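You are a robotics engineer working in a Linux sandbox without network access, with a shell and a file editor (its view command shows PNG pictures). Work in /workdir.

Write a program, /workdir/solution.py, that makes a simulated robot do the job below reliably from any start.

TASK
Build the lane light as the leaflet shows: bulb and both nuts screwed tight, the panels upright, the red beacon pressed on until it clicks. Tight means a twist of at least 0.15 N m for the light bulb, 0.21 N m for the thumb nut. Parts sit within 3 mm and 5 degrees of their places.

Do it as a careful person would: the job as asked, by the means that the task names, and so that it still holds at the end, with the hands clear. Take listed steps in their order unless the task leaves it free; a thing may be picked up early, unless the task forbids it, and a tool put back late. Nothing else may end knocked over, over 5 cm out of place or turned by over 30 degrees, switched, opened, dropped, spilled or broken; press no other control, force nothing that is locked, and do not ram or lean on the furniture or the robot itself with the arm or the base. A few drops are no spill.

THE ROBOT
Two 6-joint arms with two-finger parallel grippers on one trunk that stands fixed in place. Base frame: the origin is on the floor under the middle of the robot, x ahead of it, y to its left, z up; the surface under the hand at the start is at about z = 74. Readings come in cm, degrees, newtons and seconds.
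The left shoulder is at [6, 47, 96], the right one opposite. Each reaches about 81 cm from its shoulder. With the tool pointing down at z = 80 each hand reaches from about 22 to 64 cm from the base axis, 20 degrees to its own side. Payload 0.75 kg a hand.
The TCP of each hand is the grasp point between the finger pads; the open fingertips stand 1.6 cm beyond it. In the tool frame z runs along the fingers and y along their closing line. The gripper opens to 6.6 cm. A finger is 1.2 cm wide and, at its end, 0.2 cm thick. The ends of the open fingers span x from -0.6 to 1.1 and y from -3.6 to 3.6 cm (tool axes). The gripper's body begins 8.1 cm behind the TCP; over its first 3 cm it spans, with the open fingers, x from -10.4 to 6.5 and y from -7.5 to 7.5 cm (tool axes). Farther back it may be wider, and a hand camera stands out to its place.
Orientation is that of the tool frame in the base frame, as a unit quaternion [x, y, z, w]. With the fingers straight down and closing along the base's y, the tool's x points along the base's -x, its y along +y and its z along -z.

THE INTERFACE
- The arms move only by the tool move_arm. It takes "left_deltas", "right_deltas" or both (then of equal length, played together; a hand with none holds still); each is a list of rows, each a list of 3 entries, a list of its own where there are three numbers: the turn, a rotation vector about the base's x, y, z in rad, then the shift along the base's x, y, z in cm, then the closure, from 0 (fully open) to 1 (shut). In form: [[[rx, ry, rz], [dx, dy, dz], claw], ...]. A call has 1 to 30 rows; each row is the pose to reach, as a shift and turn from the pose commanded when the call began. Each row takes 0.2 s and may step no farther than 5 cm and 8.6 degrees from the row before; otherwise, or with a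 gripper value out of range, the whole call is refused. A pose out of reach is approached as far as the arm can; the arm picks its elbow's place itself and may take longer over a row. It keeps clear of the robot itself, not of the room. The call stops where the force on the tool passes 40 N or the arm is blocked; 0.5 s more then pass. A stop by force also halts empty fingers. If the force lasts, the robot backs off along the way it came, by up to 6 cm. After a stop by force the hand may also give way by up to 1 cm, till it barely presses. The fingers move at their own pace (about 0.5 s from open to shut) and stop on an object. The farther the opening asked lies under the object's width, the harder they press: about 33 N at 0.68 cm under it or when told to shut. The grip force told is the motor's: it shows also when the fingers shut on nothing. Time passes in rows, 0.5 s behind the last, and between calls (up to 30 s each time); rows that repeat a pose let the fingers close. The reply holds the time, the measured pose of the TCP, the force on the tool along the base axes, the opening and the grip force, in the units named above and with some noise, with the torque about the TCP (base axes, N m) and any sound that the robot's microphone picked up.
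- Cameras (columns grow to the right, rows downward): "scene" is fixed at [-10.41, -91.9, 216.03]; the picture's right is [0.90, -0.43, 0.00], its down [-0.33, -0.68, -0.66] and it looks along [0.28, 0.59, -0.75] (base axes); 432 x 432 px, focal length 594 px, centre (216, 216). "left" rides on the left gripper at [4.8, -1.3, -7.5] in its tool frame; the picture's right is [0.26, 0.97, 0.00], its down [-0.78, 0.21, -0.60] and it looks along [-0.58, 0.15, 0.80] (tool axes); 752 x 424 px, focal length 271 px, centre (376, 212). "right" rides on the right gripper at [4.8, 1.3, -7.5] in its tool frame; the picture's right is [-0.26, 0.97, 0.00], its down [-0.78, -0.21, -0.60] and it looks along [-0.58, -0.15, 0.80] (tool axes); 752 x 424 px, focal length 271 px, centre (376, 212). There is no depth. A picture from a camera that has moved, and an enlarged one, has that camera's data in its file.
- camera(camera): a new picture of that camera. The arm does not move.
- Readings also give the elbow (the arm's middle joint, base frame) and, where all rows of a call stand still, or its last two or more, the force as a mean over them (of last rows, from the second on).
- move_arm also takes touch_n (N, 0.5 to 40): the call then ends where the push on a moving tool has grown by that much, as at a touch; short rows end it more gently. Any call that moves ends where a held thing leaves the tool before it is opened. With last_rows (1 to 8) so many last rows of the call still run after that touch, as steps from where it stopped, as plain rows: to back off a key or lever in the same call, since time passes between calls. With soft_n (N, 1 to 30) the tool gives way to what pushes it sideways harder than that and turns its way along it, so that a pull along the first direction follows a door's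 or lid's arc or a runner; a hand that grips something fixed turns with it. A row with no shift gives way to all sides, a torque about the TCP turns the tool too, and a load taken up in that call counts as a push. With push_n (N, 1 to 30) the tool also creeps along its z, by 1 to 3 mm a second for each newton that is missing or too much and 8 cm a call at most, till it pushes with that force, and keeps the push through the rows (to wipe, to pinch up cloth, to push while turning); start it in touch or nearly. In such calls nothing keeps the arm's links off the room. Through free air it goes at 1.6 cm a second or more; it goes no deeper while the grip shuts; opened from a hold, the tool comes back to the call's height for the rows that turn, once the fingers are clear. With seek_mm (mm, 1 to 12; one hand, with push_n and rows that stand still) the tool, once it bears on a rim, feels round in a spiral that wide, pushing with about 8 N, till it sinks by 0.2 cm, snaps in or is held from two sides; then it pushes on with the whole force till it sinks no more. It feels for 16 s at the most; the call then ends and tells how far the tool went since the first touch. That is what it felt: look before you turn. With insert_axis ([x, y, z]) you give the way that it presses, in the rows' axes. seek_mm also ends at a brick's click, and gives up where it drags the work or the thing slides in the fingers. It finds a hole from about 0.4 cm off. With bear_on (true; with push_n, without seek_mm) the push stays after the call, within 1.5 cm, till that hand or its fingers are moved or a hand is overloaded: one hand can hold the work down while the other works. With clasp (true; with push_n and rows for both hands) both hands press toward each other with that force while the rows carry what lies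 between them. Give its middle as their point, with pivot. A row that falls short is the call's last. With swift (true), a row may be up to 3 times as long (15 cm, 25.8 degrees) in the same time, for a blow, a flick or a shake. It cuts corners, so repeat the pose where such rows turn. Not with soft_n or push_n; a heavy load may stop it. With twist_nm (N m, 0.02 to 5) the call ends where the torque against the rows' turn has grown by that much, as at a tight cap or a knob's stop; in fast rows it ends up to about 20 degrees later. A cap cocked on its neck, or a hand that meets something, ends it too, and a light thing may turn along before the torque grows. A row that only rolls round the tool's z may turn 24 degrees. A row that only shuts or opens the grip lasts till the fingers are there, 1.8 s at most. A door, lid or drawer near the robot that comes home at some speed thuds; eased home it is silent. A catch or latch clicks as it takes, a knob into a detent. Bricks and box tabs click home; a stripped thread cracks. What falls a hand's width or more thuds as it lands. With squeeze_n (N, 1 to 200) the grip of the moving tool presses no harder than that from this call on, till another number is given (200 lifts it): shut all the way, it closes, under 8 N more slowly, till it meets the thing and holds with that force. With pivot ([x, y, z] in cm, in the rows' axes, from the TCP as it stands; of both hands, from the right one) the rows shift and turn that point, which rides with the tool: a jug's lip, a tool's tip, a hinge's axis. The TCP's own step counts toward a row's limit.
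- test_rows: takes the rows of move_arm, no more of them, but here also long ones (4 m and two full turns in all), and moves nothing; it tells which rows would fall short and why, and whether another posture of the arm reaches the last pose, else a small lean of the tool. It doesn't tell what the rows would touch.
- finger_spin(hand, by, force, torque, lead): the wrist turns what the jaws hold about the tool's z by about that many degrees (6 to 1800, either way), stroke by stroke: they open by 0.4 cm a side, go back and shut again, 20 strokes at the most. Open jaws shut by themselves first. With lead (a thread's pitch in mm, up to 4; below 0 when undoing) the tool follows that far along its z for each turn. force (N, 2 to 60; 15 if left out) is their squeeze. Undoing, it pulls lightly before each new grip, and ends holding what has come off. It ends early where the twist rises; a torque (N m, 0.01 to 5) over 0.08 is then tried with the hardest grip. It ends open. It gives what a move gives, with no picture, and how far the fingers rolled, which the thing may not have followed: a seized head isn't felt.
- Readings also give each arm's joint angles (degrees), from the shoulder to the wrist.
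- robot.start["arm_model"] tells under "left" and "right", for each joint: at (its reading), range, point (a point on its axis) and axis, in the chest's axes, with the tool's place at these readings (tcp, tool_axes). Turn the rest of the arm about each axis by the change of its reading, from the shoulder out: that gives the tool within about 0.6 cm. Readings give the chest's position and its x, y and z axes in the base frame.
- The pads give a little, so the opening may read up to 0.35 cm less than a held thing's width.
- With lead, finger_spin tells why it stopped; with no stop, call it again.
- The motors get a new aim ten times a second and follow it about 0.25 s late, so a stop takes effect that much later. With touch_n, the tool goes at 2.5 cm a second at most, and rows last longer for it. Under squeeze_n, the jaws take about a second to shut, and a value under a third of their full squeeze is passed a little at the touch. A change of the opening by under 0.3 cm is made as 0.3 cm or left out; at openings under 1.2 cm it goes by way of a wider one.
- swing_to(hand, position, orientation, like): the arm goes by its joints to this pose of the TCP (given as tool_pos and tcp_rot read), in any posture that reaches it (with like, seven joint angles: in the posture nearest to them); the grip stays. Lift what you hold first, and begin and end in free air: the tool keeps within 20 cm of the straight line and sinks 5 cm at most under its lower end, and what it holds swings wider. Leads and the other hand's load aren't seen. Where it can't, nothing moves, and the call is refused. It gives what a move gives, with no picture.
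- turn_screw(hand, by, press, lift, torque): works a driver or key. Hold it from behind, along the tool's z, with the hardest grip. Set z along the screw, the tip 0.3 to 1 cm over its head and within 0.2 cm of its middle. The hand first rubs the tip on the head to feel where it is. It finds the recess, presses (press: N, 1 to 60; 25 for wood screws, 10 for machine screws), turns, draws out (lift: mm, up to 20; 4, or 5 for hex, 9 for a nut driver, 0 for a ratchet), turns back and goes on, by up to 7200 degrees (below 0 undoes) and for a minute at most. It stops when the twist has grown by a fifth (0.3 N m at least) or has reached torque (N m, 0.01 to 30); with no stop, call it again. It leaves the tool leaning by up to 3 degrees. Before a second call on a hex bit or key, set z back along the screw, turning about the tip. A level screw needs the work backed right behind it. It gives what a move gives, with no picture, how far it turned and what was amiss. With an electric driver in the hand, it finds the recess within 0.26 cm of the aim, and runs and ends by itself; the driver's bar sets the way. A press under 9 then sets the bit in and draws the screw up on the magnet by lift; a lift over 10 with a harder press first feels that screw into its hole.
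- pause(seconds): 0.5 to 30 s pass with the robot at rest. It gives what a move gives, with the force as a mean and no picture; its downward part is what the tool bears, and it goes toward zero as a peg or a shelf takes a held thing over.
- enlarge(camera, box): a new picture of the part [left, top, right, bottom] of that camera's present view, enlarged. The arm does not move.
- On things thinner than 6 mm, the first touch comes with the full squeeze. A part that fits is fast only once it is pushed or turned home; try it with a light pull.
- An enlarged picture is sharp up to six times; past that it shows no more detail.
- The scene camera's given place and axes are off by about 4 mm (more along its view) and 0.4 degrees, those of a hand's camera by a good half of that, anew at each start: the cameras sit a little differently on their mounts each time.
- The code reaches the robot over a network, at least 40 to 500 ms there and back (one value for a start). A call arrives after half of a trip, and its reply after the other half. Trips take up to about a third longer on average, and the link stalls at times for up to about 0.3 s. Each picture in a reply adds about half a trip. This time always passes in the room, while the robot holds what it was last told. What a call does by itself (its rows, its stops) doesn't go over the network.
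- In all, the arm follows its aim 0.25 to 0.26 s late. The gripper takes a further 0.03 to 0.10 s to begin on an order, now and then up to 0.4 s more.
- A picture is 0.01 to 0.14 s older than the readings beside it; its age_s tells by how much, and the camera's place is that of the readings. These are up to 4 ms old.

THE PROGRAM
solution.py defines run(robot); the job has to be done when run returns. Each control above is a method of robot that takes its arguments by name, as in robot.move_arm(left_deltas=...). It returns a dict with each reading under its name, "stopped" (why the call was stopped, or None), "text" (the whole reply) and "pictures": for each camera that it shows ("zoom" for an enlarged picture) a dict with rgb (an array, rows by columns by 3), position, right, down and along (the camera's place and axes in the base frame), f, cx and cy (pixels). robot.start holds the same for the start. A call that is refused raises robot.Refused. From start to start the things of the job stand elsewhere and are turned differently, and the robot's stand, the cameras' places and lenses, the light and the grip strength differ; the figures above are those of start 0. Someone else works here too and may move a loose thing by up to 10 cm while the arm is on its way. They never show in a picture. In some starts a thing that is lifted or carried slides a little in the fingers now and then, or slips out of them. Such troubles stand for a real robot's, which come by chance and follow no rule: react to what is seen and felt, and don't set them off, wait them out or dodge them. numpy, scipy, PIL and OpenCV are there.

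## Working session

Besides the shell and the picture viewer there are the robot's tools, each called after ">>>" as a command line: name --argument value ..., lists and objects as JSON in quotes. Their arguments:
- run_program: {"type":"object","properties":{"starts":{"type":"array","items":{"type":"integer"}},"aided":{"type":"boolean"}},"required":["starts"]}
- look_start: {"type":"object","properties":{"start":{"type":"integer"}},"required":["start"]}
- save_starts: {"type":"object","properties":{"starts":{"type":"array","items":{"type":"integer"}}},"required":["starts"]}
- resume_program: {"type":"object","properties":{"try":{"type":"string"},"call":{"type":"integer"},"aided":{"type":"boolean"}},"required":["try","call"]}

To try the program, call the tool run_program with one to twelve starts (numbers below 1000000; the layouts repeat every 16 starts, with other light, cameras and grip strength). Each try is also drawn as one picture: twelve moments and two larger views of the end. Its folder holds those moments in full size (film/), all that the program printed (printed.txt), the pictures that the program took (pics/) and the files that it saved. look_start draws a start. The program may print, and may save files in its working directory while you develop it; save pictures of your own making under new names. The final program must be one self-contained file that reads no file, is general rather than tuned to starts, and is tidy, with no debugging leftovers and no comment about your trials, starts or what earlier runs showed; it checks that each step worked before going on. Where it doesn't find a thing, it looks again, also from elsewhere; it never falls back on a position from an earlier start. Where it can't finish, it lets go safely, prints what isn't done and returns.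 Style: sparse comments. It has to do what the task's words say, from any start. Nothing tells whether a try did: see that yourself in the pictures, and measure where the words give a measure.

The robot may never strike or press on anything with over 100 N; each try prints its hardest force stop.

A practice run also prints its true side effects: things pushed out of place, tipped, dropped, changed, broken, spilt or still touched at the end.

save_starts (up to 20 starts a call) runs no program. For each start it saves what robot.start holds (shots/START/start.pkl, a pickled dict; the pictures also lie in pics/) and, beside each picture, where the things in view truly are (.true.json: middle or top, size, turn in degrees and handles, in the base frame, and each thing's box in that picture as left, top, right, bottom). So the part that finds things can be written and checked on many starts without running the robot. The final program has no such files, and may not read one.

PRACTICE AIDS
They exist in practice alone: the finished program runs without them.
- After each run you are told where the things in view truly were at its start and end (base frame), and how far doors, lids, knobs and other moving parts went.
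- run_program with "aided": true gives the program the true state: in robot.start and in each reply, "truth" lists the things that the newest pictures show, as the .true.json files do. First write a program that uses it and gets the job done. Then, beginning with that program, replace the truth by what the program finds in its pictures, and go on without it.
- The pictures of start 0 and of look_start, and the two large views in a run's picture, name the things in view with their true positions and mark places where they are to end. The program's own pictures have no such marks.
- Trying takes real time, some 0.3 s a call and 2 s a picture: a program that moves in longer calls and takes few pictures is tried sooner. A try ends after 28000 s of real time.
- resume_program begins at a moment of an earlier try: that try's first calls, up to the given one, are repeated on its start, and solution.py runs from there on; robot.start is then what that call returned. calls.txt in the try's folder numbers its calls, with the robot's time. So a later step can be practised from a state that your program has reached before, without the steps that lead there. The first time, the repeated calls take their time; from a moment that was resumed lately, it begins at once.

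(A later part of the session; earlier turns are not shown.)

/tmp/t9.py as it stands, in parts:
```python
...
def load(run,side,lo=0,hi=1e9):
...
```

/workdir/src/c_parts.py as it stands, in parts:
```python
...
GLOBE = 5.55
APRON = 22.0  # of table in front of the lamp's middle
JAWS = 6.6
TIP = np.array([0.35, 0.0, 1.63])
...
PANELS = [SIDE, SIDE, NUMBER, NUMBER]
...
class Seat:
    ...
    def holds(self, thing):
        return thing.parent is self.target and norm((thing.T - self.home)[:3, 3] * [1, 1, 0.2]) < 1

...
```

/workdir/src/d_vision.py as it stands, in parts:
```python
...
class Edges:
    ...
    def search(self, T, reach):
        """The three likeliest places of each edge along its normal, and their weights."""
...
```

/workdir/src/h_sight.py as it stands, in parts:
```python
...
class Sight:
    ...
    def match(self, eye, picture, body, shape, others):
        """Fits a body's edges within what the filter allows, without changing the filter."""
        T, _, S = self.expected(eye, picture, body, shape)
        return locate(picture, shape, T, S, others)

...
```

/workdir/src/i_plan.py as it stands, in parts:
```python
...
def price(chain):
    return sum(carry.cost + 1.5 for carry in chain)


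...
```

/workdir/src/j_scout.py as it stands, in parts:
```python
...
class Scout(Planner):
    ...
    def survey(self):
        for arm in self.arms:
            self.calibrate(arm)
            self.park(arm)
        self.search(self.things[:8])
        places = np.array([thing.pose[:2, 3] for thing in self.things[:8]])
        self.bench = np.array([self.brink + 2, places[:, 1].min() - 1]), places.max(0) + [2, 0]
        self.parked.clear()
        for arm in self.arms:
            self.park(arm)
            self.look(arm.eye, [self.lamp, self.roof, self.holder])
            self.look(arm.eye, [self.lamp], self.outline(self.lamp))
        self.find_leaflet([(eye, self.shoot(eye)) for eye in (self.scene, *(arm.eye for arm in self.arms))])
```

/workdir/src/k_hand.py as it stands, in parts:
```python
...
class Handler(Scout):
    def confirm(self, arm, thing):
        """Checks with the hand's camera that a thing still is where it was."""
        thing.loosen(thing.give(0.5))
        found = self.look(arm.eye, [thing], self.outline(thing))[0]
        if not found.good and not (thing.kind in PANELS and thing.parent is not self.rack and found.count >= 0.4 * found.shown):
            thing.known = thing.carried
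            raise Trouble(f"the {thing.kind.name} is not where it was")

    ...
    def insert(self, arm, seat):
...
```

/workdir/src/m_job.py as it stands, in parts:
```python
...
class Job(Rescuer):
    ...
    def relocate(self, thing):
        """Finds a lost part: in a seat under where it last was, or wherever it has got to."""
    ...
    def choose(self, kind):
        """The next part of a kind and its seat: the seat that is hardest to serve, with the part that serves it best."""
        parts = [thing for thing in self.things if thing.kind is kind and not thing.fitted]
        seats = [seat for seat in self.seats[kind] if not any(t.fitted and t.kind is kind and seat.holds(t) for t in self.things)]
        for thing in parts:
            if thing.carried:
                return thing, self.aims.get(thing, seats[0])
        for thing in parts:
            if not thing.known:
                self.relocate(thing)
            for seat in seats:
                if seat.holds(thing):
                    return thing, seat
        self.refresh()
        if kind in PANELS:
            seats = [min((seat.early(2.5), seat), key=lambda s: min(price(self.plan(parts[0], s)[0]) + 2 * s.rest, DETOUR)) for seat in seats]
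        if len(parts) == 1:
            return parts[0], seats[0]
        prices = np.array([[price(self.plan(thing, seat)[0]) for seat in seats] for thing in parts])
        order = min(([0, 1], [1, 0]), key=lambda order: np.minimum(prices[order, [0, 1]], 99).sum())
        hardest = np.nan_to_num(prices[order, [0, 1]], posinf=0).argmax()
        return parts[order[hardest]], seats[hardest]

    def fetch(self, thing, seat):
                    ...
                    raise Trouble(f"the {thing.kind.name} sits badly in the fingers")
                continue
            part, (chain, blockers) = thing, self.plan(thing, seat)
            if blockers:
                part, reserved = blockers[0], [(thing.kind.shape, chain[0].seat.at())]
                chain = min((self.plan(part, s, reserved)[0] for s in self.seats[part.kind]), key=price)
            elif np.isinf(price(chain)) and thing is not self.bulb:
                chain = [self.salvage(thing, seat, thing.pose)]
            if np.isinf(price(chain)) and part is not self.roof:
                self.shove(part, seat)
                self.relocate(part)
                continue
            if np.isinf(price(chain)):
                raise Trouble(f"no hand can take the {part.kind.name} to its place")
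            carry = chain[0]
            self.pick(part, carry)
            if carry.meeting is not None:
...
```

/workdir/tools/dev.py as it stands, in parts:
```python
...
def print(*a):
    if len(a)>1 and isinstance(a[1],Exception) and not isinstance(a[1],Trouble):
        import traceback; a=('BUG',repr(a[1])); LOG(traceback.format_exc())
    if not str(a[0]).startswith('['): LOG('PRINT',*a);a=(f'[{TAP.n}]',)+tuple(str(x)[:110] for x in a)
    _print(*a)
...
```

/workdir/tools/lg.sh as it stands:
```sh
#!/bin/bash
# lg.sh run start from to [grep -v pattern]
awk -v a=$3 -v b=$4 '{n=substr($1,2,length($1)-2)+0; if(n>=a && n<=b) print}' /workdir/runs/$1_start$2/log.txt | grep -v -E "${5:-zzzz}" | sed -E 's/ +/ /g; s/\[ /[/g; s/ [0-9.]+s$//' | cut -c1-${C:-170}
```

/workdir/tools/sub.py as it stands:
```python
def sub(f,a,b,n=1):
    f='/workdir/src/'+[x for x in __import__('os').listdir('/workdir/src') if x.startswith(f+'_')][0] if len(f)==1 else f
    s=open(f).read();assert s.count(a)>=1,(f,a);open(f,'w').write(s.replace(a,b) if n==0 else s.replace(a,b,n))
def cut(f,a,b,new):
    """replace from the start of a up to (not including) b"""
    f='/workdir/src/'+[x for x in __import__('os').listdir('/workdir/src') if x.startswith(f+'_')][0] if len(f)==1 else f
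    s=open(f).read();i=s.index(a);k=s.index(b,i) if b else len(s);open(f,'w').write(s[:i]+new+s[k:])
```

```bash
cd /workdir && C=140 tools/lg.sh 041 81 349 460 "edge|straight|settle|grip|send|see .* base"
```

```text
[349] plan roof [51.56 14.01] rest 0 r36(4.9)>[42. -17.] + r60(10.2) 1
[349] plan beacon [65.79 -14.83] rest 0.2 NONE 0
[349] salvage right 5.1 at [-0.51 -0.14 2.51] z [0.25 0.07 -0.97] way [0. -0. 1.]
[349] salvage right 5.1 at [0.15 0.15 2.68] z [0.12 0.12 -0.98] way [-0. -0. 1.]
[349] salvage right 5.1 at [-0.07 -0.27 2.61] z [0.02 0.08 -1. ] way [-0. -0. 1.]
[349] salvage right 5.1 at [-0.07 -0.27 2.61] z [0.02 0.08 -1. ] way [-0. -0. 1.]
[349] salvage right 5.1 at [-0.28 0. 2.61] z [0.09 -0. -1. ] way [-0. 0. 1.]
[349] salvage right 5.1 at [-0.28 0. 2.61] z [0.09 -0. -1. ] way [-0. 0. 1.]
[349] salvage right 5.1 at [-0.28 0. 2.61] z [0.09 -0. -1. ] way [-0. 0. 1.]
[349] salvage right 5.1 at [0.18 0.1 2.68] z [0.15 0.09 -0.98] way [-0. -0. 1.]
[349] salvage right 5.1 at [0.07 0.13 2.7 ] z [0.13 0.22 -0.97] way [-0. 0. 1.]
[349] salvage right 5.2 at [0.13 0.07 2.7 ] z [0.22 0.13 -0.97] way [-0. -0. 1.]
[349] salvage right 5.2 at [0.13 0.07 2.7 ] z [0.22 0.13 -0.97] way [-0. -0. 1.]
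[349] salvage right 5.2 at [0.11 0.11 2.7 ] z [0.18 0.18 -0.97] way [-0. 0. 1.]
[350] travel left [38.67 44.58 101.6 ] miss [-0.08 -0.09 -0.05 0.02 0.05 -0.17]
[351] travel right [51.2 -15.92 81.37] miss [0.03 0.25 0.14 0.35 -0.1 -0.31]
[352] see right beacon ok 39/41 [0.04 -0.04 -0.02 -0. -0.01 4.15]
[356] shove beacon [47.3 -16.54 76.45] lean 0
[357] travel right [44.76 -37.45 102.59] miss [0.23 0.11 -0.01 0.05 -0.12 0.29]
[360] find scene beacon True 1 pics 5.0s [43.95 -16.54 74. ] -0.00
[361] travel left [33.37 -6.44 98.41] miss [-0.28 -0.16 0.05 0.22 0.01 -0.09]
[364] find left beacon True 1 pics 5.8s [44.06 -16.42 74. ] 0.00
[366] see left beacon ok 37/42 [0.28 0.17 -0.08 5.41 -4.26 -1.61]
[366] see scene beacon ok 41/43 [0.13 -0.2 -0.07 -4.68 -5.27 -0.2 ]
[366] relocate FOUND beacon [43.74 -16.44 76.45] lean 0
[366] plan roof [51.57 14.01] rest 0 r36(4.9)>[42. -17.] + r60(10.2) 1
[366] plan beacon [65.8 -14.83] rest 0.2 NONE 0
[366] salvage right 5.1 at [0.15 0.15 2.68] z [0.12 0.12 -0.98] way [-0. -0. 1.]
[366] salvage right 5.1 at [-0.07 -0.27 2.61] z [0.02 0.08 -1. ] way [-0. -0. 1.]
[366] salvage right 5.1 at [-0.28 0. 2.61] z [0.09 -0. -1. ] way [-0. 0. 1.]
[366] salvage right 5.1 at [-0.1 0. 2.63] z [0. 0. -1.] way [0. 0. 1.]
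[366] salvage right 5.1 at [-0.1 0. 2.63] z [0. 0. -1.] way [0. 0. 1.]
[366] salvage right 5.1 at [-0.1 0. 2.63] z [0. 0. -1.] way [0. 0. 1.]
[366] salvage right 5.1 at [-0.1 0. 2.63] z [0. 0. -1.] way [0. 0. 1.]
[366] salvage right 5.1 at [-0.28 0. 2.61] z [0.09 -0. -1. ] way [-0. 0. 1.]
[366] salvage right 5.1 at [-0.28 0. 2.61] z [0.09 -0. -1. ] way [-0. 0. 1.]
[366] salvage right 5.1 at [-0.12 -0.44 2.56] z [0.04 0.17 -0.98] way [-0. -0. 1.]
[366] salvage right 5.1 at [-0.12 -0.44 2.56] z [0.04 0.17 -0.98] way [-0. -0. 1.]
[366] salvage right 5.1 at [0.15 0.15 2.68] z [0.12 0.12 -0.98] way [-0. -0. 1.]
[367] travel left [38.8 44.65 101.68] miss [0.05 -0.03 0.03 -0.27 0.21 0.11]
[368] travel right [47.29 -15.83 81.31] miss [-0.35 0.26 0.08 0.38 -0.13 0.49]
[369] see right beacon ok 31/33 [0.29 -0.07 -0.01 0. 0. -0. ]
[374] shove beacon [44.02 -16.5 76.45] lean 0
[375] travel right [44.79 -37.64 102.56] miss [0.26 -0.07 -0.05 -0.18 -0.08 -0.11]
[378] find scene beacon True 1 pics 4.8s [40.76 -16.42 74. ] 0.00
[379] travel left [30.1 -6.08 98.47] miss [-0.36 0.08 0.11 -0.02 -0.09 -0.29]
[382] find left beacon True 1 pics 5.8s [40.87 -16.29 74. ] 0.00
[384] see left beacon ok 38/42 [0.27 0.17 -0.08 5.46 -4.08 -1.63]
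[384] see scene beacon ok 42/44 [0.13 -0.21 -0.07 -4.51 -4.9 -0.33]
[384] relocate FOUND beacon [40.54 -16.32 76.45] lean 0
[384] plan roof [51.58 14.02] rest 0 r36(4.9)>[42. -17.] + r60(10.1) 1
[384] plan beacon [65.8 -14.83] rest 0.2 NONE 0
[384] salvage left 3.8 at [-0.1 0.17 2.68] z [0.32 -0.56 -0.77] way [-0. -0. 1.]
[384] salvage left 3.6 at [-0.19 0.71 2.23] z [0.17 -0.62 -0.77] way [0. 0. 1.]
[384] salvage left 3.8 at [-0.19 0.71 2.23] z [0.17 -0.62 -0.77] way [0. 0. 1.]
[384] salvage right 5.1 at [-0. -0.1 2.63] z [0. 0. -1.] way [0. 0. 1.]
[384] salvage right 5.1 at [0.07 0.07 2.63] z [0. 0. -1.] way [0. 0. 1.]
[384] salvage right 5.1 at [0.07 0.07 2.63] z [0. 0. -1.] way [0. 0. 1.]
[384] salvage right 5.1 at [-0. -0.1 2.63] z [0. 0. -1.] way [0. 0. 1.]
[384] salvage right 5.1 at [-0.1 0. 2.63] z [0. 0. -1.] way [0. 0. 1.]
[384] salvage right 5.1 at [-0.07 -0.27 2.61] z [0.02 0.08 -1. ] way [-0. -0. 1.]
[384] salvage right 5.4 at [-0.12 -0.44 2.56] z [0.04 0.17 -0.98] way [-0. -0. 1.]
[384] salvage right 5.1 at [-0.07 -0.27 2.61] z [0.02 0.08 -1. ] way [-0. -0. 1.]
[384] salvage right 5.1 at [-0.07 -0.27 2.61] z [0.02 0.08 -1. ] way [-0. -0. 1.]
[385] travel left [38.92 44.6 101.67] miss [0.16 -0.07 0.02 -0.01 0.23 0.35]
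[387] travel right [36.59 -16.57 81.25] miss [-0.05 0.1 0.02 -0.1 -0.42 0.15]
[388] see right beacon ok 33/36 [0.23 0.13 -0. 0.01 -0.02 0. ]
[392] shove beacon [40.75 -16.19 76.45] lean 0
[394] travel right [44.31 -37.51 102.67] miss [-0.22 0.06 0.07 0.12 0.17 0.05]
[397] find scene beacon True 1 pics 4.8s [44.2 -16.44 74. ] -0.00
[398] travel left [33.65 -6.31 98.37] miss [-0.25 -0.14 0.01 0.22 0.04 -0.27]
[401] find left beacon True 1 pics 5.0s [44.28 -16.34 74. ] 0.00
[403] see left beacon ok 40/42 [0.26 -0.12 -0.14 -0.33 -2.66 -0.27]
[403] see scene beacon ok 39/43 [0.11 -0.24 -0.03 -6.53 -5.54 -0.97]
[403] relocate FOUND beacon [44.08 -16.24 76.45] lean 0
[403] plan roof [51.58 14.02] rest 0 r36(4.9)>[42. -17.] + r60(10.1) 1
[403] plan beacon [65.8 -14.83] rest 0.2 NONE 0
[403] salvage right 5.1 at [0.05 0.2 2.68] z [0.04 0.17 -0.98] way [-0. -0. 1.]
[403] salvage left 5.0 at [-0.93 0.25 2.5 ] z [0.62 -0.17 -0.77] way [-0. 0. 1.]
[403] salvage right 5.1 at [-0.09 -0.05 2.63] z [0. 0. -1.] way [0. 0. 1.]
[403] salvage right 5.1 at [-0.14 0.25 2.61] z [0.04 -0.08 -1. ] way [-0. 0. 1.]
[403] salvage right 5.1 at [-0.1 -0.03 2.63] z [0. 0. -1.] way [0. 0. 1.]
[403] salvage right 5.1 at [-0.09 -0.05 2.63] z [0. 0. -1.] way [0. 0. 1.]
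[403] salvage right 5.1 at [-0.09 -0.05 2.63] z [0. 0. -1.] way [0. 0. 1.]
[403] salvage right 5.1 at [0.07 -0.27 2.61] z [-0.02 0.08 -1. ] way [-0. -0. 1.]
[403] salvage right 5.2 at [0.5 -0.5 2.3] z [-0.41 0.41 -0.82] way [0. -0. 1.]
[403] salvage right 6.4 at [0.35 -0.61 2.3 ] z [-0.29 0.5 -0.82] way [0. -0. 1.]
[403] salvage right 6.2 at [0.07 -0.07 2.63] z [0. 0. -1.] way [0. 0. 1.]
[403] salvage right 5.3 at [0.05 -0.09 2.63] z [0. 0. -1.] way [0. 0. 1.]
[404] travel left [39.04 44.72 101.52] miss [0.29 0.05 -0.13 0.22 -0.12 0.13]
[405] travel right [46.15 -19.36 81.24] miss [-0.19 0.09 0.01 -0.17 -0.15 0.31]
[406] see right beacon ok 31/31 [0.09 -0.15 -0.05 -0.02 0.02 0. ]
[410] shove beacon [44.18 -16.37 76.45] lean 0
[411] travel right [44.7 -37.57 102.68] miss [0.17 -0. 0.07 0.39 0.23 0.1 ]
[414] find scene beacon True 1 pics 3.8s [42.61 -13.18 74. ] -0.00
[415] travel left [32.22 -3.13 98.53] miss [-0.08 -0.21 0.17 -0.13 -0.2 0. ]
[418] find left beacon True 1 pics 4.9s [42.69 -13.08 74. ] 0.00
[421] see left beacon ok 37/38 [0.53 -0.33 0.18 0.45 -0.94 0.04]
[421] see scene beacon ok 37/37 [0.09 -0.15 -0.26 0.48 1.25 -0.01]
[421] see right beacon ok 26/26 [-0.03 -0.03 0. -0.03 0.21 0.02]
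[421] relocate FOUND beacon [42.66 -13.1 76.45] lean 0
[421] plan roof [51.57 14.01] rest 0 r36(4.9)>[42. -17.] + r60(10.2) 1
[421] plan beacon [65.8 -14.83] rest 0.2 NONE 0
[421] salvage left 3.5 at [-0.68 0.18 2.3 ] z [0.55 -0.15 -0.82] way [0. -0. 1.]
[421] salvage left 4.7 at [-0.64 0.37 2.23] z [0.56 -0.32 -0.77] way [-0. -0. 1.]
[421] salvage right 5.1 at [-0.1 0.03 2.63] z [0. 0. -1.] way [0. 0. 1.]
[421] salvage right 5.1 at [0.14 -0.25 2.61] z [-0.04 0.08 -1. ] way [-0. 0. 1.]
[421] salvage right 6.2 at [-0.61 -0.35 2.3 ] z [0.5 0.29 -0.82] way [0. -0. 1.]
[421] salvage right 6.3 at [0.05 -0.09 2.63] z [0. 0. -1.] way [0. 0. 1.]
[421] salvage right 5.2 at [0.03 -0.1 2.63] z [0. 0. -1.] way [0. 0. 1.]
[421] salvage right 5.1 at [0.07 0.13 2.7 ] z [0.13 0.22 -0.97] way [-0. 0. 1.]
[421] salvage left 3.8 at [-0.19 0.05 2.68] z [0.62 -0.17 -0.77] way [-0. 0. 1.]
[422] travel left [38.77 44.7 101.68] miss [0.02 0.03 0.03 -0.22 0.25 0.08]
[424] travel right [41.01 -16.66 81.11] miss [-0.01 0. -0.12 0.2 0.08 -0.07]
[425] see right beacon ok 33/34 [-0.1 0.1 -0.02 -0.01 0.01 0.01]
[429] shove beacon [42.58 -13.01 76.45] lean 0
[431] travel right [44.43 -37.49 102.81] miss [-0.1 0.07 0.21 0.35 -0.06 -0.16]
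[434] find scene beacon True 1 pics 3.9s [44.6 -10.06 74. ] 0.00
[436] travel left [27.33 -2.62 94.99] miss [-0.06 -0.14 0.12 0. -0.12 -0.35]
[439] find left beacon True 1 pics 5.6s [44.56 -10.02 74. ] 0.00
[442] see left beacon ok 42/43 [-0.06 0.05 0.04 0.7 -0.05 -0. ]
[442] see scene beacon ok 38/38 [0.1 -0.04 -0.07 0.1 0.7 0. ]
[442] see right beacon ok 42/43 [0.07 -0.04 0.08 -0.12 -0.72 -0.12]
[442] relocate FOUND beacon [44.62 -10.02 76.45] lean 0
[442] plan roof [51.58 14.01] rest 0 r36(4.9)>[42. -17.] + r60(10.1) 1
[442] plan beacon [65.8 -14.84] rest 0.2 l42(6.3) 0
[443] travel left [41.41 -6.33 83.52] miss [0.22 0.26 -0.06 -0.5 0.26 0.87]
[444] see left beacon ok 37/38 [0.05 0.11 -0.01 0.02 0. 0.01]
[446] see left beacon ok 39/40 [0.03 -0.04 0.01 0.01 -0.02 -0. ]
[449] see left beacon ok 39/42 [0.02 -0.01 -0.03 0.03 0.01 0. ]
[454] see left beacon ok 27/27 [0.03 -0.03 0.05 -0.34 -0.34 -0. ]
[454] pick beacon in hand [0.01 -0. 0.01 0.06 -0.54 -0.02]
[455] travel left [35.65 18.53 80.31] miss [0.06 -0.1 0.11 0.06 -0.28 0.1 ]
[456] see left beacon ok 28/28 [0. 0. 0. 0.26 -0.16 0.01]
[460] sink to -0.10 got -0.01 F [-3.1 4.8 7.2]
```

```bash
cd /workdir && awk '$2>2600{printf "%s:%s%s ", $1,int($2),substr($4,1,1)}' runs/040_start81/calls.txt | fold -w 220; S=0.8 tools/v.py 041/83 132,137,157,162 2>&1 | tail -1; cat tools/v.py
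```

```text
1025:2603m 1026:2605m 1027:2611m 1028:2612m 1029:2613m 1030:2614m 1031:2623m 1032:2625m 1033:2630m 1034:2630c 1035:2631e 1036:2633m 1037:2634m 1038:2641m 1039:2643m 1040:2646m 1041:2646c 1042:2647e 1043:2649m 1044:2650m 
1045:2651m 1046:2652m 1047:2654m 1048:2655m 1049:2656m 1050:2657e 1051:2658e 1052:2659e 1053:2666m 1054:2671m 1055:2671c 1056:2671c 1057:2671e 1058:2685m 1059:2689m 1060:2690m 1061:2690c 1062:2690e 1063:2701e 1064:2701e 
1065:2701e 1066:2731c 1067:2738m 1068:2740m 1069:2741e 1070:2743m 1071:2747m 1072:2747c 1073:2748c 1074:2748e 1075:2761m 1076:2764m 1077:2765m 1078:2765c 1079:2766e 1080:2776e 1081:2777e 1082:2777e 1083:2807c 1084:2810m 
1085:2810e 1086:2811m 1087:2811e 1088:2813m 1089:2814m 1090:2814c 1091:2816m 1092:2823m 1093:2826m 1094:2826c 1095:2827c 1096:2827e 1097:2842m 1098:2845m 1099:2846m 1100:2846c 1101:2847e 1102:2857e 1103:2857e 1104:2858e 
1105:2888c 1106:2891m 1107:2892e 1108:2894m 1109:2900m 1110:2902m 1111:2902c 1112:2902c 1113:2903e 1114:2916m 1115:2919m 1116:2921m 1117:2921c 1118:2922e 1119:2929e 1120:2930e 1121:2930e 1122:2960c 1123:2967m 1124:2969m 
1125:2969e 1126:2971m 1127:2975m 1128:2975c 1129:2976c 1130:2976e 1131:2990m 1132:2993m 1133:2994m 1134:2995c 1135:2995e 1136:3005e 1137:3005e 1138:3005e 1139:3035c 1140:3038m 1141:3038e 1142:3040m 1143:3040c 1144:3041m 
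1145:3043m 1146:3043c 1147:3045m 1148:3052m 1149:3055m 1150:3055c 1151:3055c 1152:3055e 1153:3070m 1154:3073m 1155:3074m 1156:3075c 1157:3075e 1158:3085e 1159:3086e 1160:3086e 1161:3116c 1162:3123m 1163:3127m 1164:3127e 
1165:3129m 1166:3133m 1167:3133c 1168:3133c 1169:3134e 1170:3147m 1171:3150m 1172:3151m 1173:3151c 1174:3152e 1175:3159e 1176:3159e 1177:3160e 1178:3190c 1179:3193m 1180:3193e 1181:3196m 1182:3203m 1183:3204m ValueError: invalid literal for int() with base 10: '132,137,157,162'
#!/usr/bin/env python3
# usage: v.py run n a-b nr ... (overlay if present, else raw picture); env S=scale
import sys;sys.path.insert(0,'/workdir/tools')
from rp import *
R=Run(sys.argv[1]);d=R.d;ims=[];ns=[]
for a in sys.argv[2:]:
    if '-' in a: x,y=map(int,a.split('-'));ns+=[str(i) for i in range(x,y+1)]
    else: ns.append(a)
for n in ns:
    raw=n.endswith('r');n=int(n.rstrip('r'))
    if n not in R.files: continue
    f=([] if raw else glob.glob(f'{d}/v{n:04d}_*.jpg')) or [R.files[n]]
    im=cv2.imread(f[0]);cv2.putText(im,f"{n} {R.calls[n][2]['camera']}",(4,18),0,.7,(255,0,255),2);ims.append(im)
W=int(os.environ.get('W',1940));sc=float(os.environ.get('S',1));rows=[[]]
for im in ims:
    im=cv2.resize(im,None,fx=sc,fy=sc,interpolation=cv2.INTER_AREA if sc<1 else cv2.INTER_CUBIC)
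    if sum(i.shape[1] for i in rows[-1])+im.shape[1]>W: rows.append([])
    rows[-1].append(im)
h=max(i.shape[0] for r in rows for i in r);M=np.zeros((h*len(rows),max(sum(i.shape[1] for i in r) for r in rows),3),np.uint8)
for k,r in enumerate(rows):
    x=0
    for i in r: M[k*h:k*h+i.shape[0],x:x+i.shape[1]]=i;x+=i.shape[1]
cv2.imwrite('/tmp/m.png',M)
```

```bash
cd /workdir && python3 - <<'E'
import sys; sys.path.insert(0,'/workdir/tools')
from sub import *
sub('j',"np.array([self.brink + 2, places[:, 1].min() - 1]), places.max(0) + [2, 0]","np.array([self.brink + 2, min(places[:, 1].min() - 1, -WING)]), places.max(0) + [2, 0]")
sub('c',"""APRON = 22.0  # of table in front of the lamp's middle
""","""APRON, WING = 22.0, 30.0  # of table in front of the lamp's middle, and at the least to the robot's right
""")
sub('m',"""        for thing in parts:
            if not thing.known:
                self.relocate(thing)
            for seat in seats:
                if seat.holds(thing):
                    return thing, seat
""","""        for thing in self.things:
            if thing.kind in self.seats and not thing.known:
                self.relocate(thing)
        for thing, seat in itertools.product(parts, seats):
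            if seat.holds(thing):
                return thing, seat
""")
sub('m',"if np.isinf(price(chain)) and part is not self.roof:","if np.isinf(price(chain)) and thing is not self.roof:")
E
S=0.8 tools/v.py 041/83 132 137 157 162
for f in runs/0{30,34,35,36,37,38,39}_start*/log.txt; do awk -v f=$f '/travel|straight/{last=$0} /nut slipped|DROP thumb/{print f, $0; p=1} p&&/relocate FOUND thumb/{print "     ",$0;p=0}' $f; done | cut -c1-150 | head -90
```

```text
runs/030_start9/log.txt [42] the thumb nut slipped out of the fingers
runs/034_start45/log.txt [562] PRINT setback: the thumb nut slipped out of the fingers
      [571]   relocate FOUND thumb nut [ 27.21 -21.16  74.75] lean 180
runs/034_start45/log.txt [586] PRINT setback: the thumb nut slipped out of the fingers
      [596]   relocate FOUND thumb nut [ 25.05 -24.86  74.75] lean 0
runs/034_start55/log.txt [397] PRINT setback: the thumb nut slipped out of the fingers
      [406]   relocate FOUND thumb nut [ 35.54 -13.61  74.75] lean 180
runs/037_start0/log.txt [449] DROP thumb nut 3
runs/037_start0/log.txt [451] PRINT setback: the thumb nut slipped out of the fingers
      [463]   relocate FOUND thumb nut [54.03 -9.93 74.75] lean 0 TRUE [53.2, -9.9, 74.7] tilt 0
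runs/037_start0/log.txt [675] DROP thumb nut 4
runs/037_start0/log.txt [677] PRINT setback: the thumb nut slipped out of the fingers
      [690]   relocate FOUND thumb nut [30.98 24.71 74.75] lean 0 TRUE [30.2, 24.8, 74.7] tilt 0
runs/037_start11/log.txt [586] PRINT setback: the thumb nut slipped out of the fingers
      [598]   relocate FOUND thumb nut [ 55.35 -17.41  74.75] lean 0 TRUE [54.9, -17.1, 74.7] tilt 0
runs/037_start11/log.txt [612] DROP thumb nut 2
runs/037_start11/log.txt [614] PRINT setback: the thumb nut slipped out of the fingers
      [626]   relocate FOUND thumb nut [ 55.97 -18.64  75.38] lean 90 TRUE [55.6, -18.3, 75.3] tilt 90
runs/037_start11/log.txt [788] DROP thumb nut 1
runs/037_start11/log.txt [790] PRINT setback: the thumb nut slipped out of the fingers
      [802]   relocate FOUND thumb nut [ 32.76 -24.35  74.75] lean 0 TRUE [32.4, -24.1, 74.7] tilt 0
runs/037_start13/log.txt [466] DROP thumb nut 4
runs/037_start13/log.txt [468] PRINT setback: the thumb nut slipped out of the fingers
      [480]   relocate FOUND thumb nut [ 24.2  -25.9   74.75] lean 0 TRUE [23.8, -26.2, 74.7] tilt 0
runs/037_start13/log.txt [700] DROP thumb nut 4
runs/037_start13/log.txt [702] PRINT setback: the thumb nut slipped out of the fingers
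      [715]   relocate FOUND thumb nut [ 31.44 -30.45  74.75] lean 180
runs/037_start2/log.txt [484] DROP thumb nut 5
runs/037_start2/log.txt [486] PRINT setback: the thumb nut slipped out of the fingers
      [498]   relocate FOUND thumb nut [ 34.83 -24.51  74.75] lean 0 TRUE [34.9, -24.7, 74.7] tilt 0
runs/037_start2/log.txt [778] DROP thumb nut 1
runs/037_start2/log.txt [780] PRINT setback: the thumb nut slipped out of the fingers
      [793]   relocate FOUND thumb nut [38.25  1.31 74.75] lean 0 TRUE [38.4, 1.1, 74.7] tilt 0
runs/037_start4/log.txt [496] DROP thumb nut 4
runs/037_start4/log.txt [498] PRINT setback: the thumb nut slipped out of the fingers
      [515]   relocate FOUND thumb nut [ 37.2  -33.93  74.75] lean 180 TRUE [37.3, -34.0, 74.7] tilt 180
runs/037_start4/log.txt [776] DROP thumb nut 4
runs/037_start4/log.txt [778] PRINT setback: the thumb nut slipped out of the fingers
      [790]   relocate FOUND thumb nut [28.74 -2.31 74.75] lean 0 TRUE [28.7, -2.4, 74.7] tilt 0
runs/037_start5/log.txt [469] DROP thumb nut 4
runs/037_start5/log.txt [471] PRINT setback: the thumb nut slipped out of the fingers
      [591]   relocate FOUND thumb nut [33.77 16.2  74.75] lean 0 TRUE [33.5, 16.2, 74.7] tilt 0
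runs/037_start5/log.txt [606] DROP thumb nut 4
runs/037_start5/log.txt [608] PRINT setback: the thumb nut slipped out of the fingers
      [620]   relocate FOUND thumb nut [ 43.68 -16.75  74.75] lean 0 TRUE [43.7, -16.6, 74.7] tilt 0
runs/037_start7/log.txt [443] DROP thumb nut 4
runs/037_start7/log.txt [445] PRINT setback: the thumb nut slipped out of the fingers
      [457]   relocate FOUND thumb nut [ 37.84 -17.68  74.75] lean 0 TRUE [37.5, -17.2, 74.7] tilt 0
runs/037_start7/log.txt [684] DROP thumb nut 2
runs/037_start7/log.txt [686] PRINT setback: the thumb nut slipped out of the fingers
      [699]   relocate FOUND thumb nut [32.07 30.49 74.75] lean 180 TRUE [31.5, 30.9, 74.7] tilt 180
runs/037_start8/log.txt [486] DROP thumb nut 3
runs/037_start8/log.txt [488] PRINT setback: the thumb nut slipped out of the fingers
      [502]   relocate FOUND thumb nut [27.85  9.66 74.75] lean 0 TRUE [27.4, 9.6, 74.7] tilt 0
runs/037_start8/log.txt [518] DROP thumb nut 3
runs/037_start8/log.txt [520] PRINT setback: the thumb nut slipped out of the fingers
      [538]   relocate FOUND thumb nut [ 36.27 -21.61  74.75] lean 180 TRUE [35.9, -21.6, 74.7] tilt 180
runs/038_start66/log.txt [463] PRINT setback: the thumb nut slipped out of the fingers
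      [478]   relocate FOUND thumb nut [ 42.02 -24.01  74.75] lean 180
```

View /tmp/m.png

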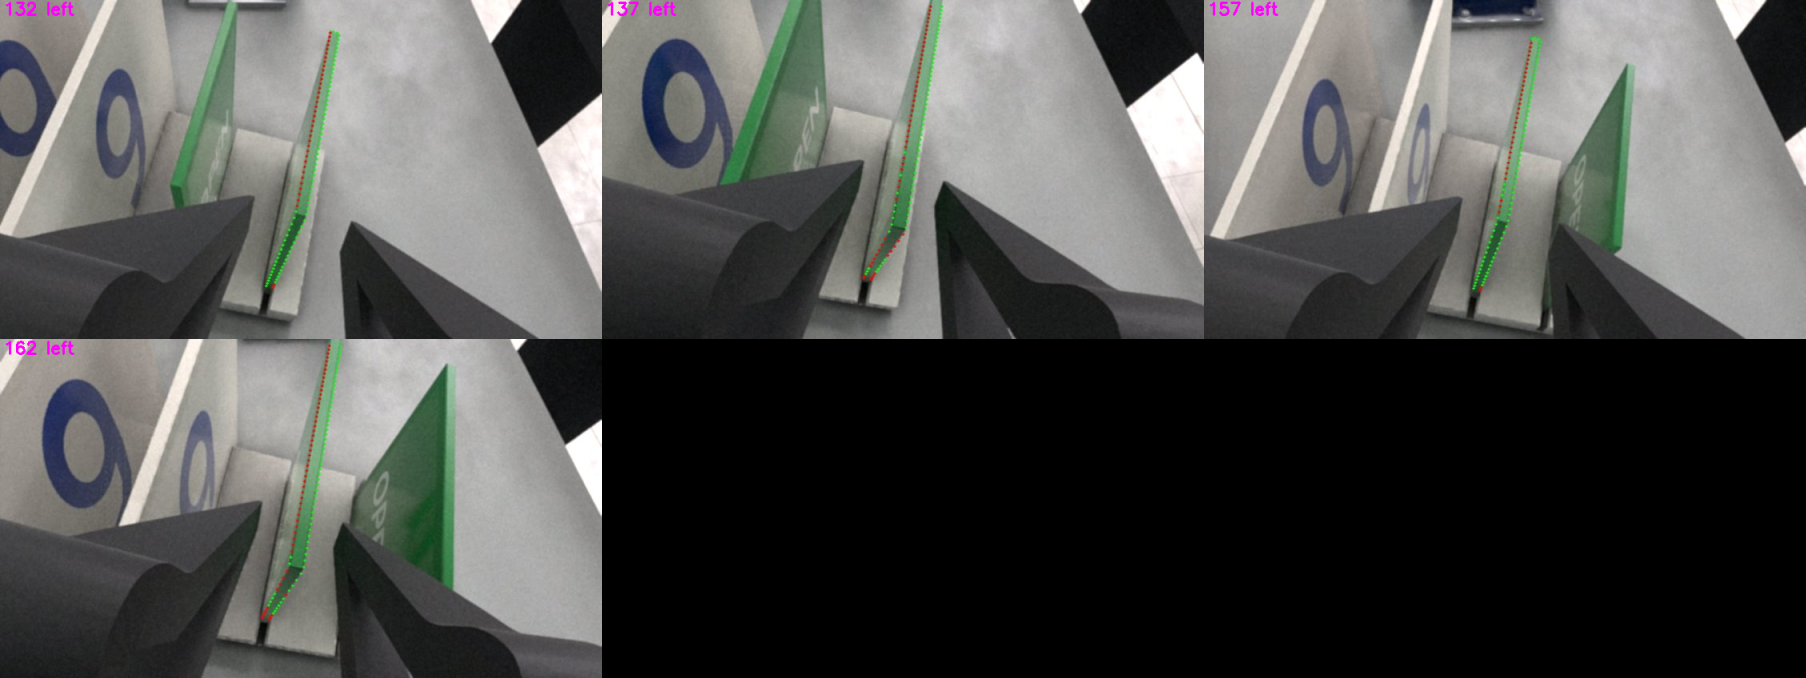

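```bash
cd /workdir && python3 - <<'E'
import sys; sys.path.insert(0,'/workdir/tools')
from sub import *
sub('k',"""        if not found.good and not (thing.kind in PANELS and thing.parent is not self.rack and found.count >= 0.4 * found.shown):
""","""        if not found.good and not (thing.kind in PANELS and found.count >= (0.5 if thing.parent is self.rack else 0.4) * found.shown):
""")
E
cat > tools/paths.py <<'E'
import sys,pickle,glob,re,numpy as np
np.set_printoptions(precision=0,suppress=True,linewidth=200)
for d in sum((sorted(glob.glob(f'/workdir/runs/{r}*')) for r in sys.argv[1:]),[]):
    log=pickle.load(open(d+'/log.pkl','rb'))[0];L=open(d+'/log.txt').read().split('\n')
    lx=float(re.search(r'find \w+ base True .*?\[\s*([\d.]+)',open(d+'/log.txt').read()).group(1));brink=lx-22
    out=[]
    for i,l in enumerate(L):
        m=re.match(r'\[(\d+)\]\s+pick (thumb nut|beacon|bulb)',l)
        if not m: continue
        n=int(m.group(1));t=next((x for x in L[i:] if 'travel' in x or 'PRINT' in x),'PRINT')
        if 'PRINT' in t: continue
        e=int(re.match(r'\[(\d+)',t).group(1));h=t.split()[2];P=[]
        for c in range(n+1,e+1):
            k=log[c-1][2].get(h+'_deltas')
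            if k:
                p0=np.array(next(log[q][3][h+'_tool_pos'] for q in range(c-2,0,-1) if h+'_tool_pos' in log[q][3]));P+=[p0]+[p0+r[1] for r in k]
        P=np.array(P)-[brink,0,74]
        out.append(f"{m.group(2)[-3:]} x{P[0,0]:.0f}/{P[:,0].min():.0f}/{P[-1,0]:.0f} z{P[:,2].max():.0f} n{len(P)}")
    print(d[-11:],' | '.join(out))
E
python3 tools/paths.py 041 039
```

```text
041_start81 ulb x34/21/21 z31 n39 | con x15/1/6 z12 n28 | nut x12/2/27 z29 n33 | nut x5/5/16 z28 n18 | con x6/1/22 z36 n35
041_start83 ulb x9/9/21 z24 n26 | nut x11/11/16 z22 n17 | nut x29/27/27 z25 n17 | con x12/12/22 z31 n23
041_start84 ulb x6/6/21 z38 n31 | nut x19/19/27 z26 n31 | nut x5/4/16 z25 n16 | con x6/6/21 z33 n33
041_start86 ulb x33/4/4 z22 n23 | ulb x5/5/22 z31 n47 | nut x15/3/3 z15 n18 | nut x4/4/17 z25 n16 | nut x14/5/27 z24 n22 | con x6/5/5 z16 n20 | con x6/6/23 z22 n15
039_start68 ulb x6/6/21 z38 n31 | nut x19/19/26 z25 n31 | nut x5/5/16 z25 n16 | con x6/6/22 z33 n33
039_start69 ulb x7/7/22 z21 n22 | nut x4/3/3 z10 n10 | nut x22/3/3 z5 n10 | nut x5/5/27 z31 n19 | nut x4/4/16 z25 n16 | con x20/5/5 z14 n13 | con x7/5/22 z22 n15
039_start70 ulb x33/4/4 z21 n23 | ulb x5/5/22 z31 n47 | nut x14/1/15 z30 n48 | nut x15/3/3 z16 n16 | nut x4/4/28 z26 n17 | nut x14/14/16 z30 n18 | con x6/5/5 z16 n20 | con x6/6/23 z23 n15
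039_start71 ulb x33/22/22 z30 n43 | nut x20/11/11 z6 n11 | nut x12/12/17 z29 n21 | nut x12/3/28 z26 n22 | con x32/11/11 z7 n11 | con x12/12/22 z31 n19
039_start72 ulb x18/17/23 z41 n30 | nut x14/8/17 z30 n18 | nut x17/17/28 z25 n27 | con x15/15/23 z33 n36
039_start73 ulb x1/1/21 z30 n45 | nut x5/4/4 z10 n11 | nut x3/3/3 z10 n9 | nut x4/4/27 z26 n18 | nut x4/4/16 z25 n19 | con x11/5/6 z11 n14 | con x6/3/22 z22 n15
039_start74 ulb x15/9/9 z16 n29 | ulb x9/9/22 z30 n23 | nut x13/5/16 z24 n23 | nut x1/1/27 z26 n19 | con x39/3/6 z20 n24 | con x6/5/22 z35 n19
039_start75 ulb x7/7/21 z31 n25 | nut x26/16/16 z25 n22 | nut x3/3/27 z26 n30 | con x11/11/22 z30 n31
039_start76 ulb x11/7/20 z19 n34 | nut x7/7/26 z31 n34 | nut x12/4/16 z26 n43 | con x21/18/21 z40 n38
039_start77 ulb x10/6/22 z39 n31 | nut x5/5/16 z25 n43 | nut x6/6/26 z26 n35 | con x14/14/21 z32 n30
039_start78 ulb x6/4/22 z44 n51 | nut x10/5/5 z19 n22 | nut x5/5/16 z25 n16 | nut x11/11/27 z31 n34 | con x17/17/22 z38 n41
039_start79 ulb x34/20/20 z38 n71 | nut x4/3/3 z6 n11 | nut x4/4/27 z31 n19 | nut x16/10/17 z25 n43 | con x17/5/5 z6 n9 | con x6/6/21 z31 n20
```

```bash
cd /workdir && ls && wc -l src/*.py && diff -r src old/src_040
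```

```text
__pycache__
old
pics
runs
shots
solution.py
src
start0
tools
   114 src/a_geom.py
   145 src/b_shape.py
   157 src/c_parts.py
   218 src/d_vision.py
    76 src/e_kin.py
   109 src/f_belief.py
   173 src/g_arm.py
   186 src/h_sight.py
   307 src/i_plan.py
    91 src/j_scout.py
   297 src/k_hand.py
   285 src/l_rescue.py
   205 src/m_job.py
  2363 total
diff -r src/c_parts.py old/src_040/c_parts.py
12c12
< APRON, WING = 22.0, 30.0  # of table in front of the lamp's middle, and at the least to the robot's right
---
> APRON = 22.0  # of table in front of the lamp's middle
diff -r src/j_scout.py old/src_040/j_scout.py
85c85
<         self.bench = np.array([self.brink + 2, min(places[:, 1].min() - 1, -WING)]), places.max(0) + [2, 0]
---
>         self.bench = np.array([self.brink + 2, places[:, 1].min() - 1]), places.max(0) + [2, 0]
diff -r src/k_hand.py old/src_040/k_hand.py
14c14
<         if not found.good and not (thing.kind in PANELS and found.count >= (0.5 if thing.parent is self.rack else 0.4) * found.shown):
---
>         if not found.good and not (thing.kind in PANELS and thing.parent is not self.rack and found.count >= 0.4 * found.shown):
diff -r src/m_job.py old/src_040/m_job.py
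95,96c95,96
<         for thing in self.things:
<             if thing.kind in self.seats and not thing.known:
---
>         for thing in parts:
>             if not thing.known:
98,100c98,100
<         for thing, seat in itertools.product(parts, seats):
<             if seat.holds(thing):
<                 return thing, seat
---
>             for seat in seats:
>                 if seat.holds(thing):
>                     return thing, seat
127c127
<             if np.isinf(price(chain)) and thing is not self.roof:
---
>             if np.isinf(price(chain)) and part is not self.roof:
```

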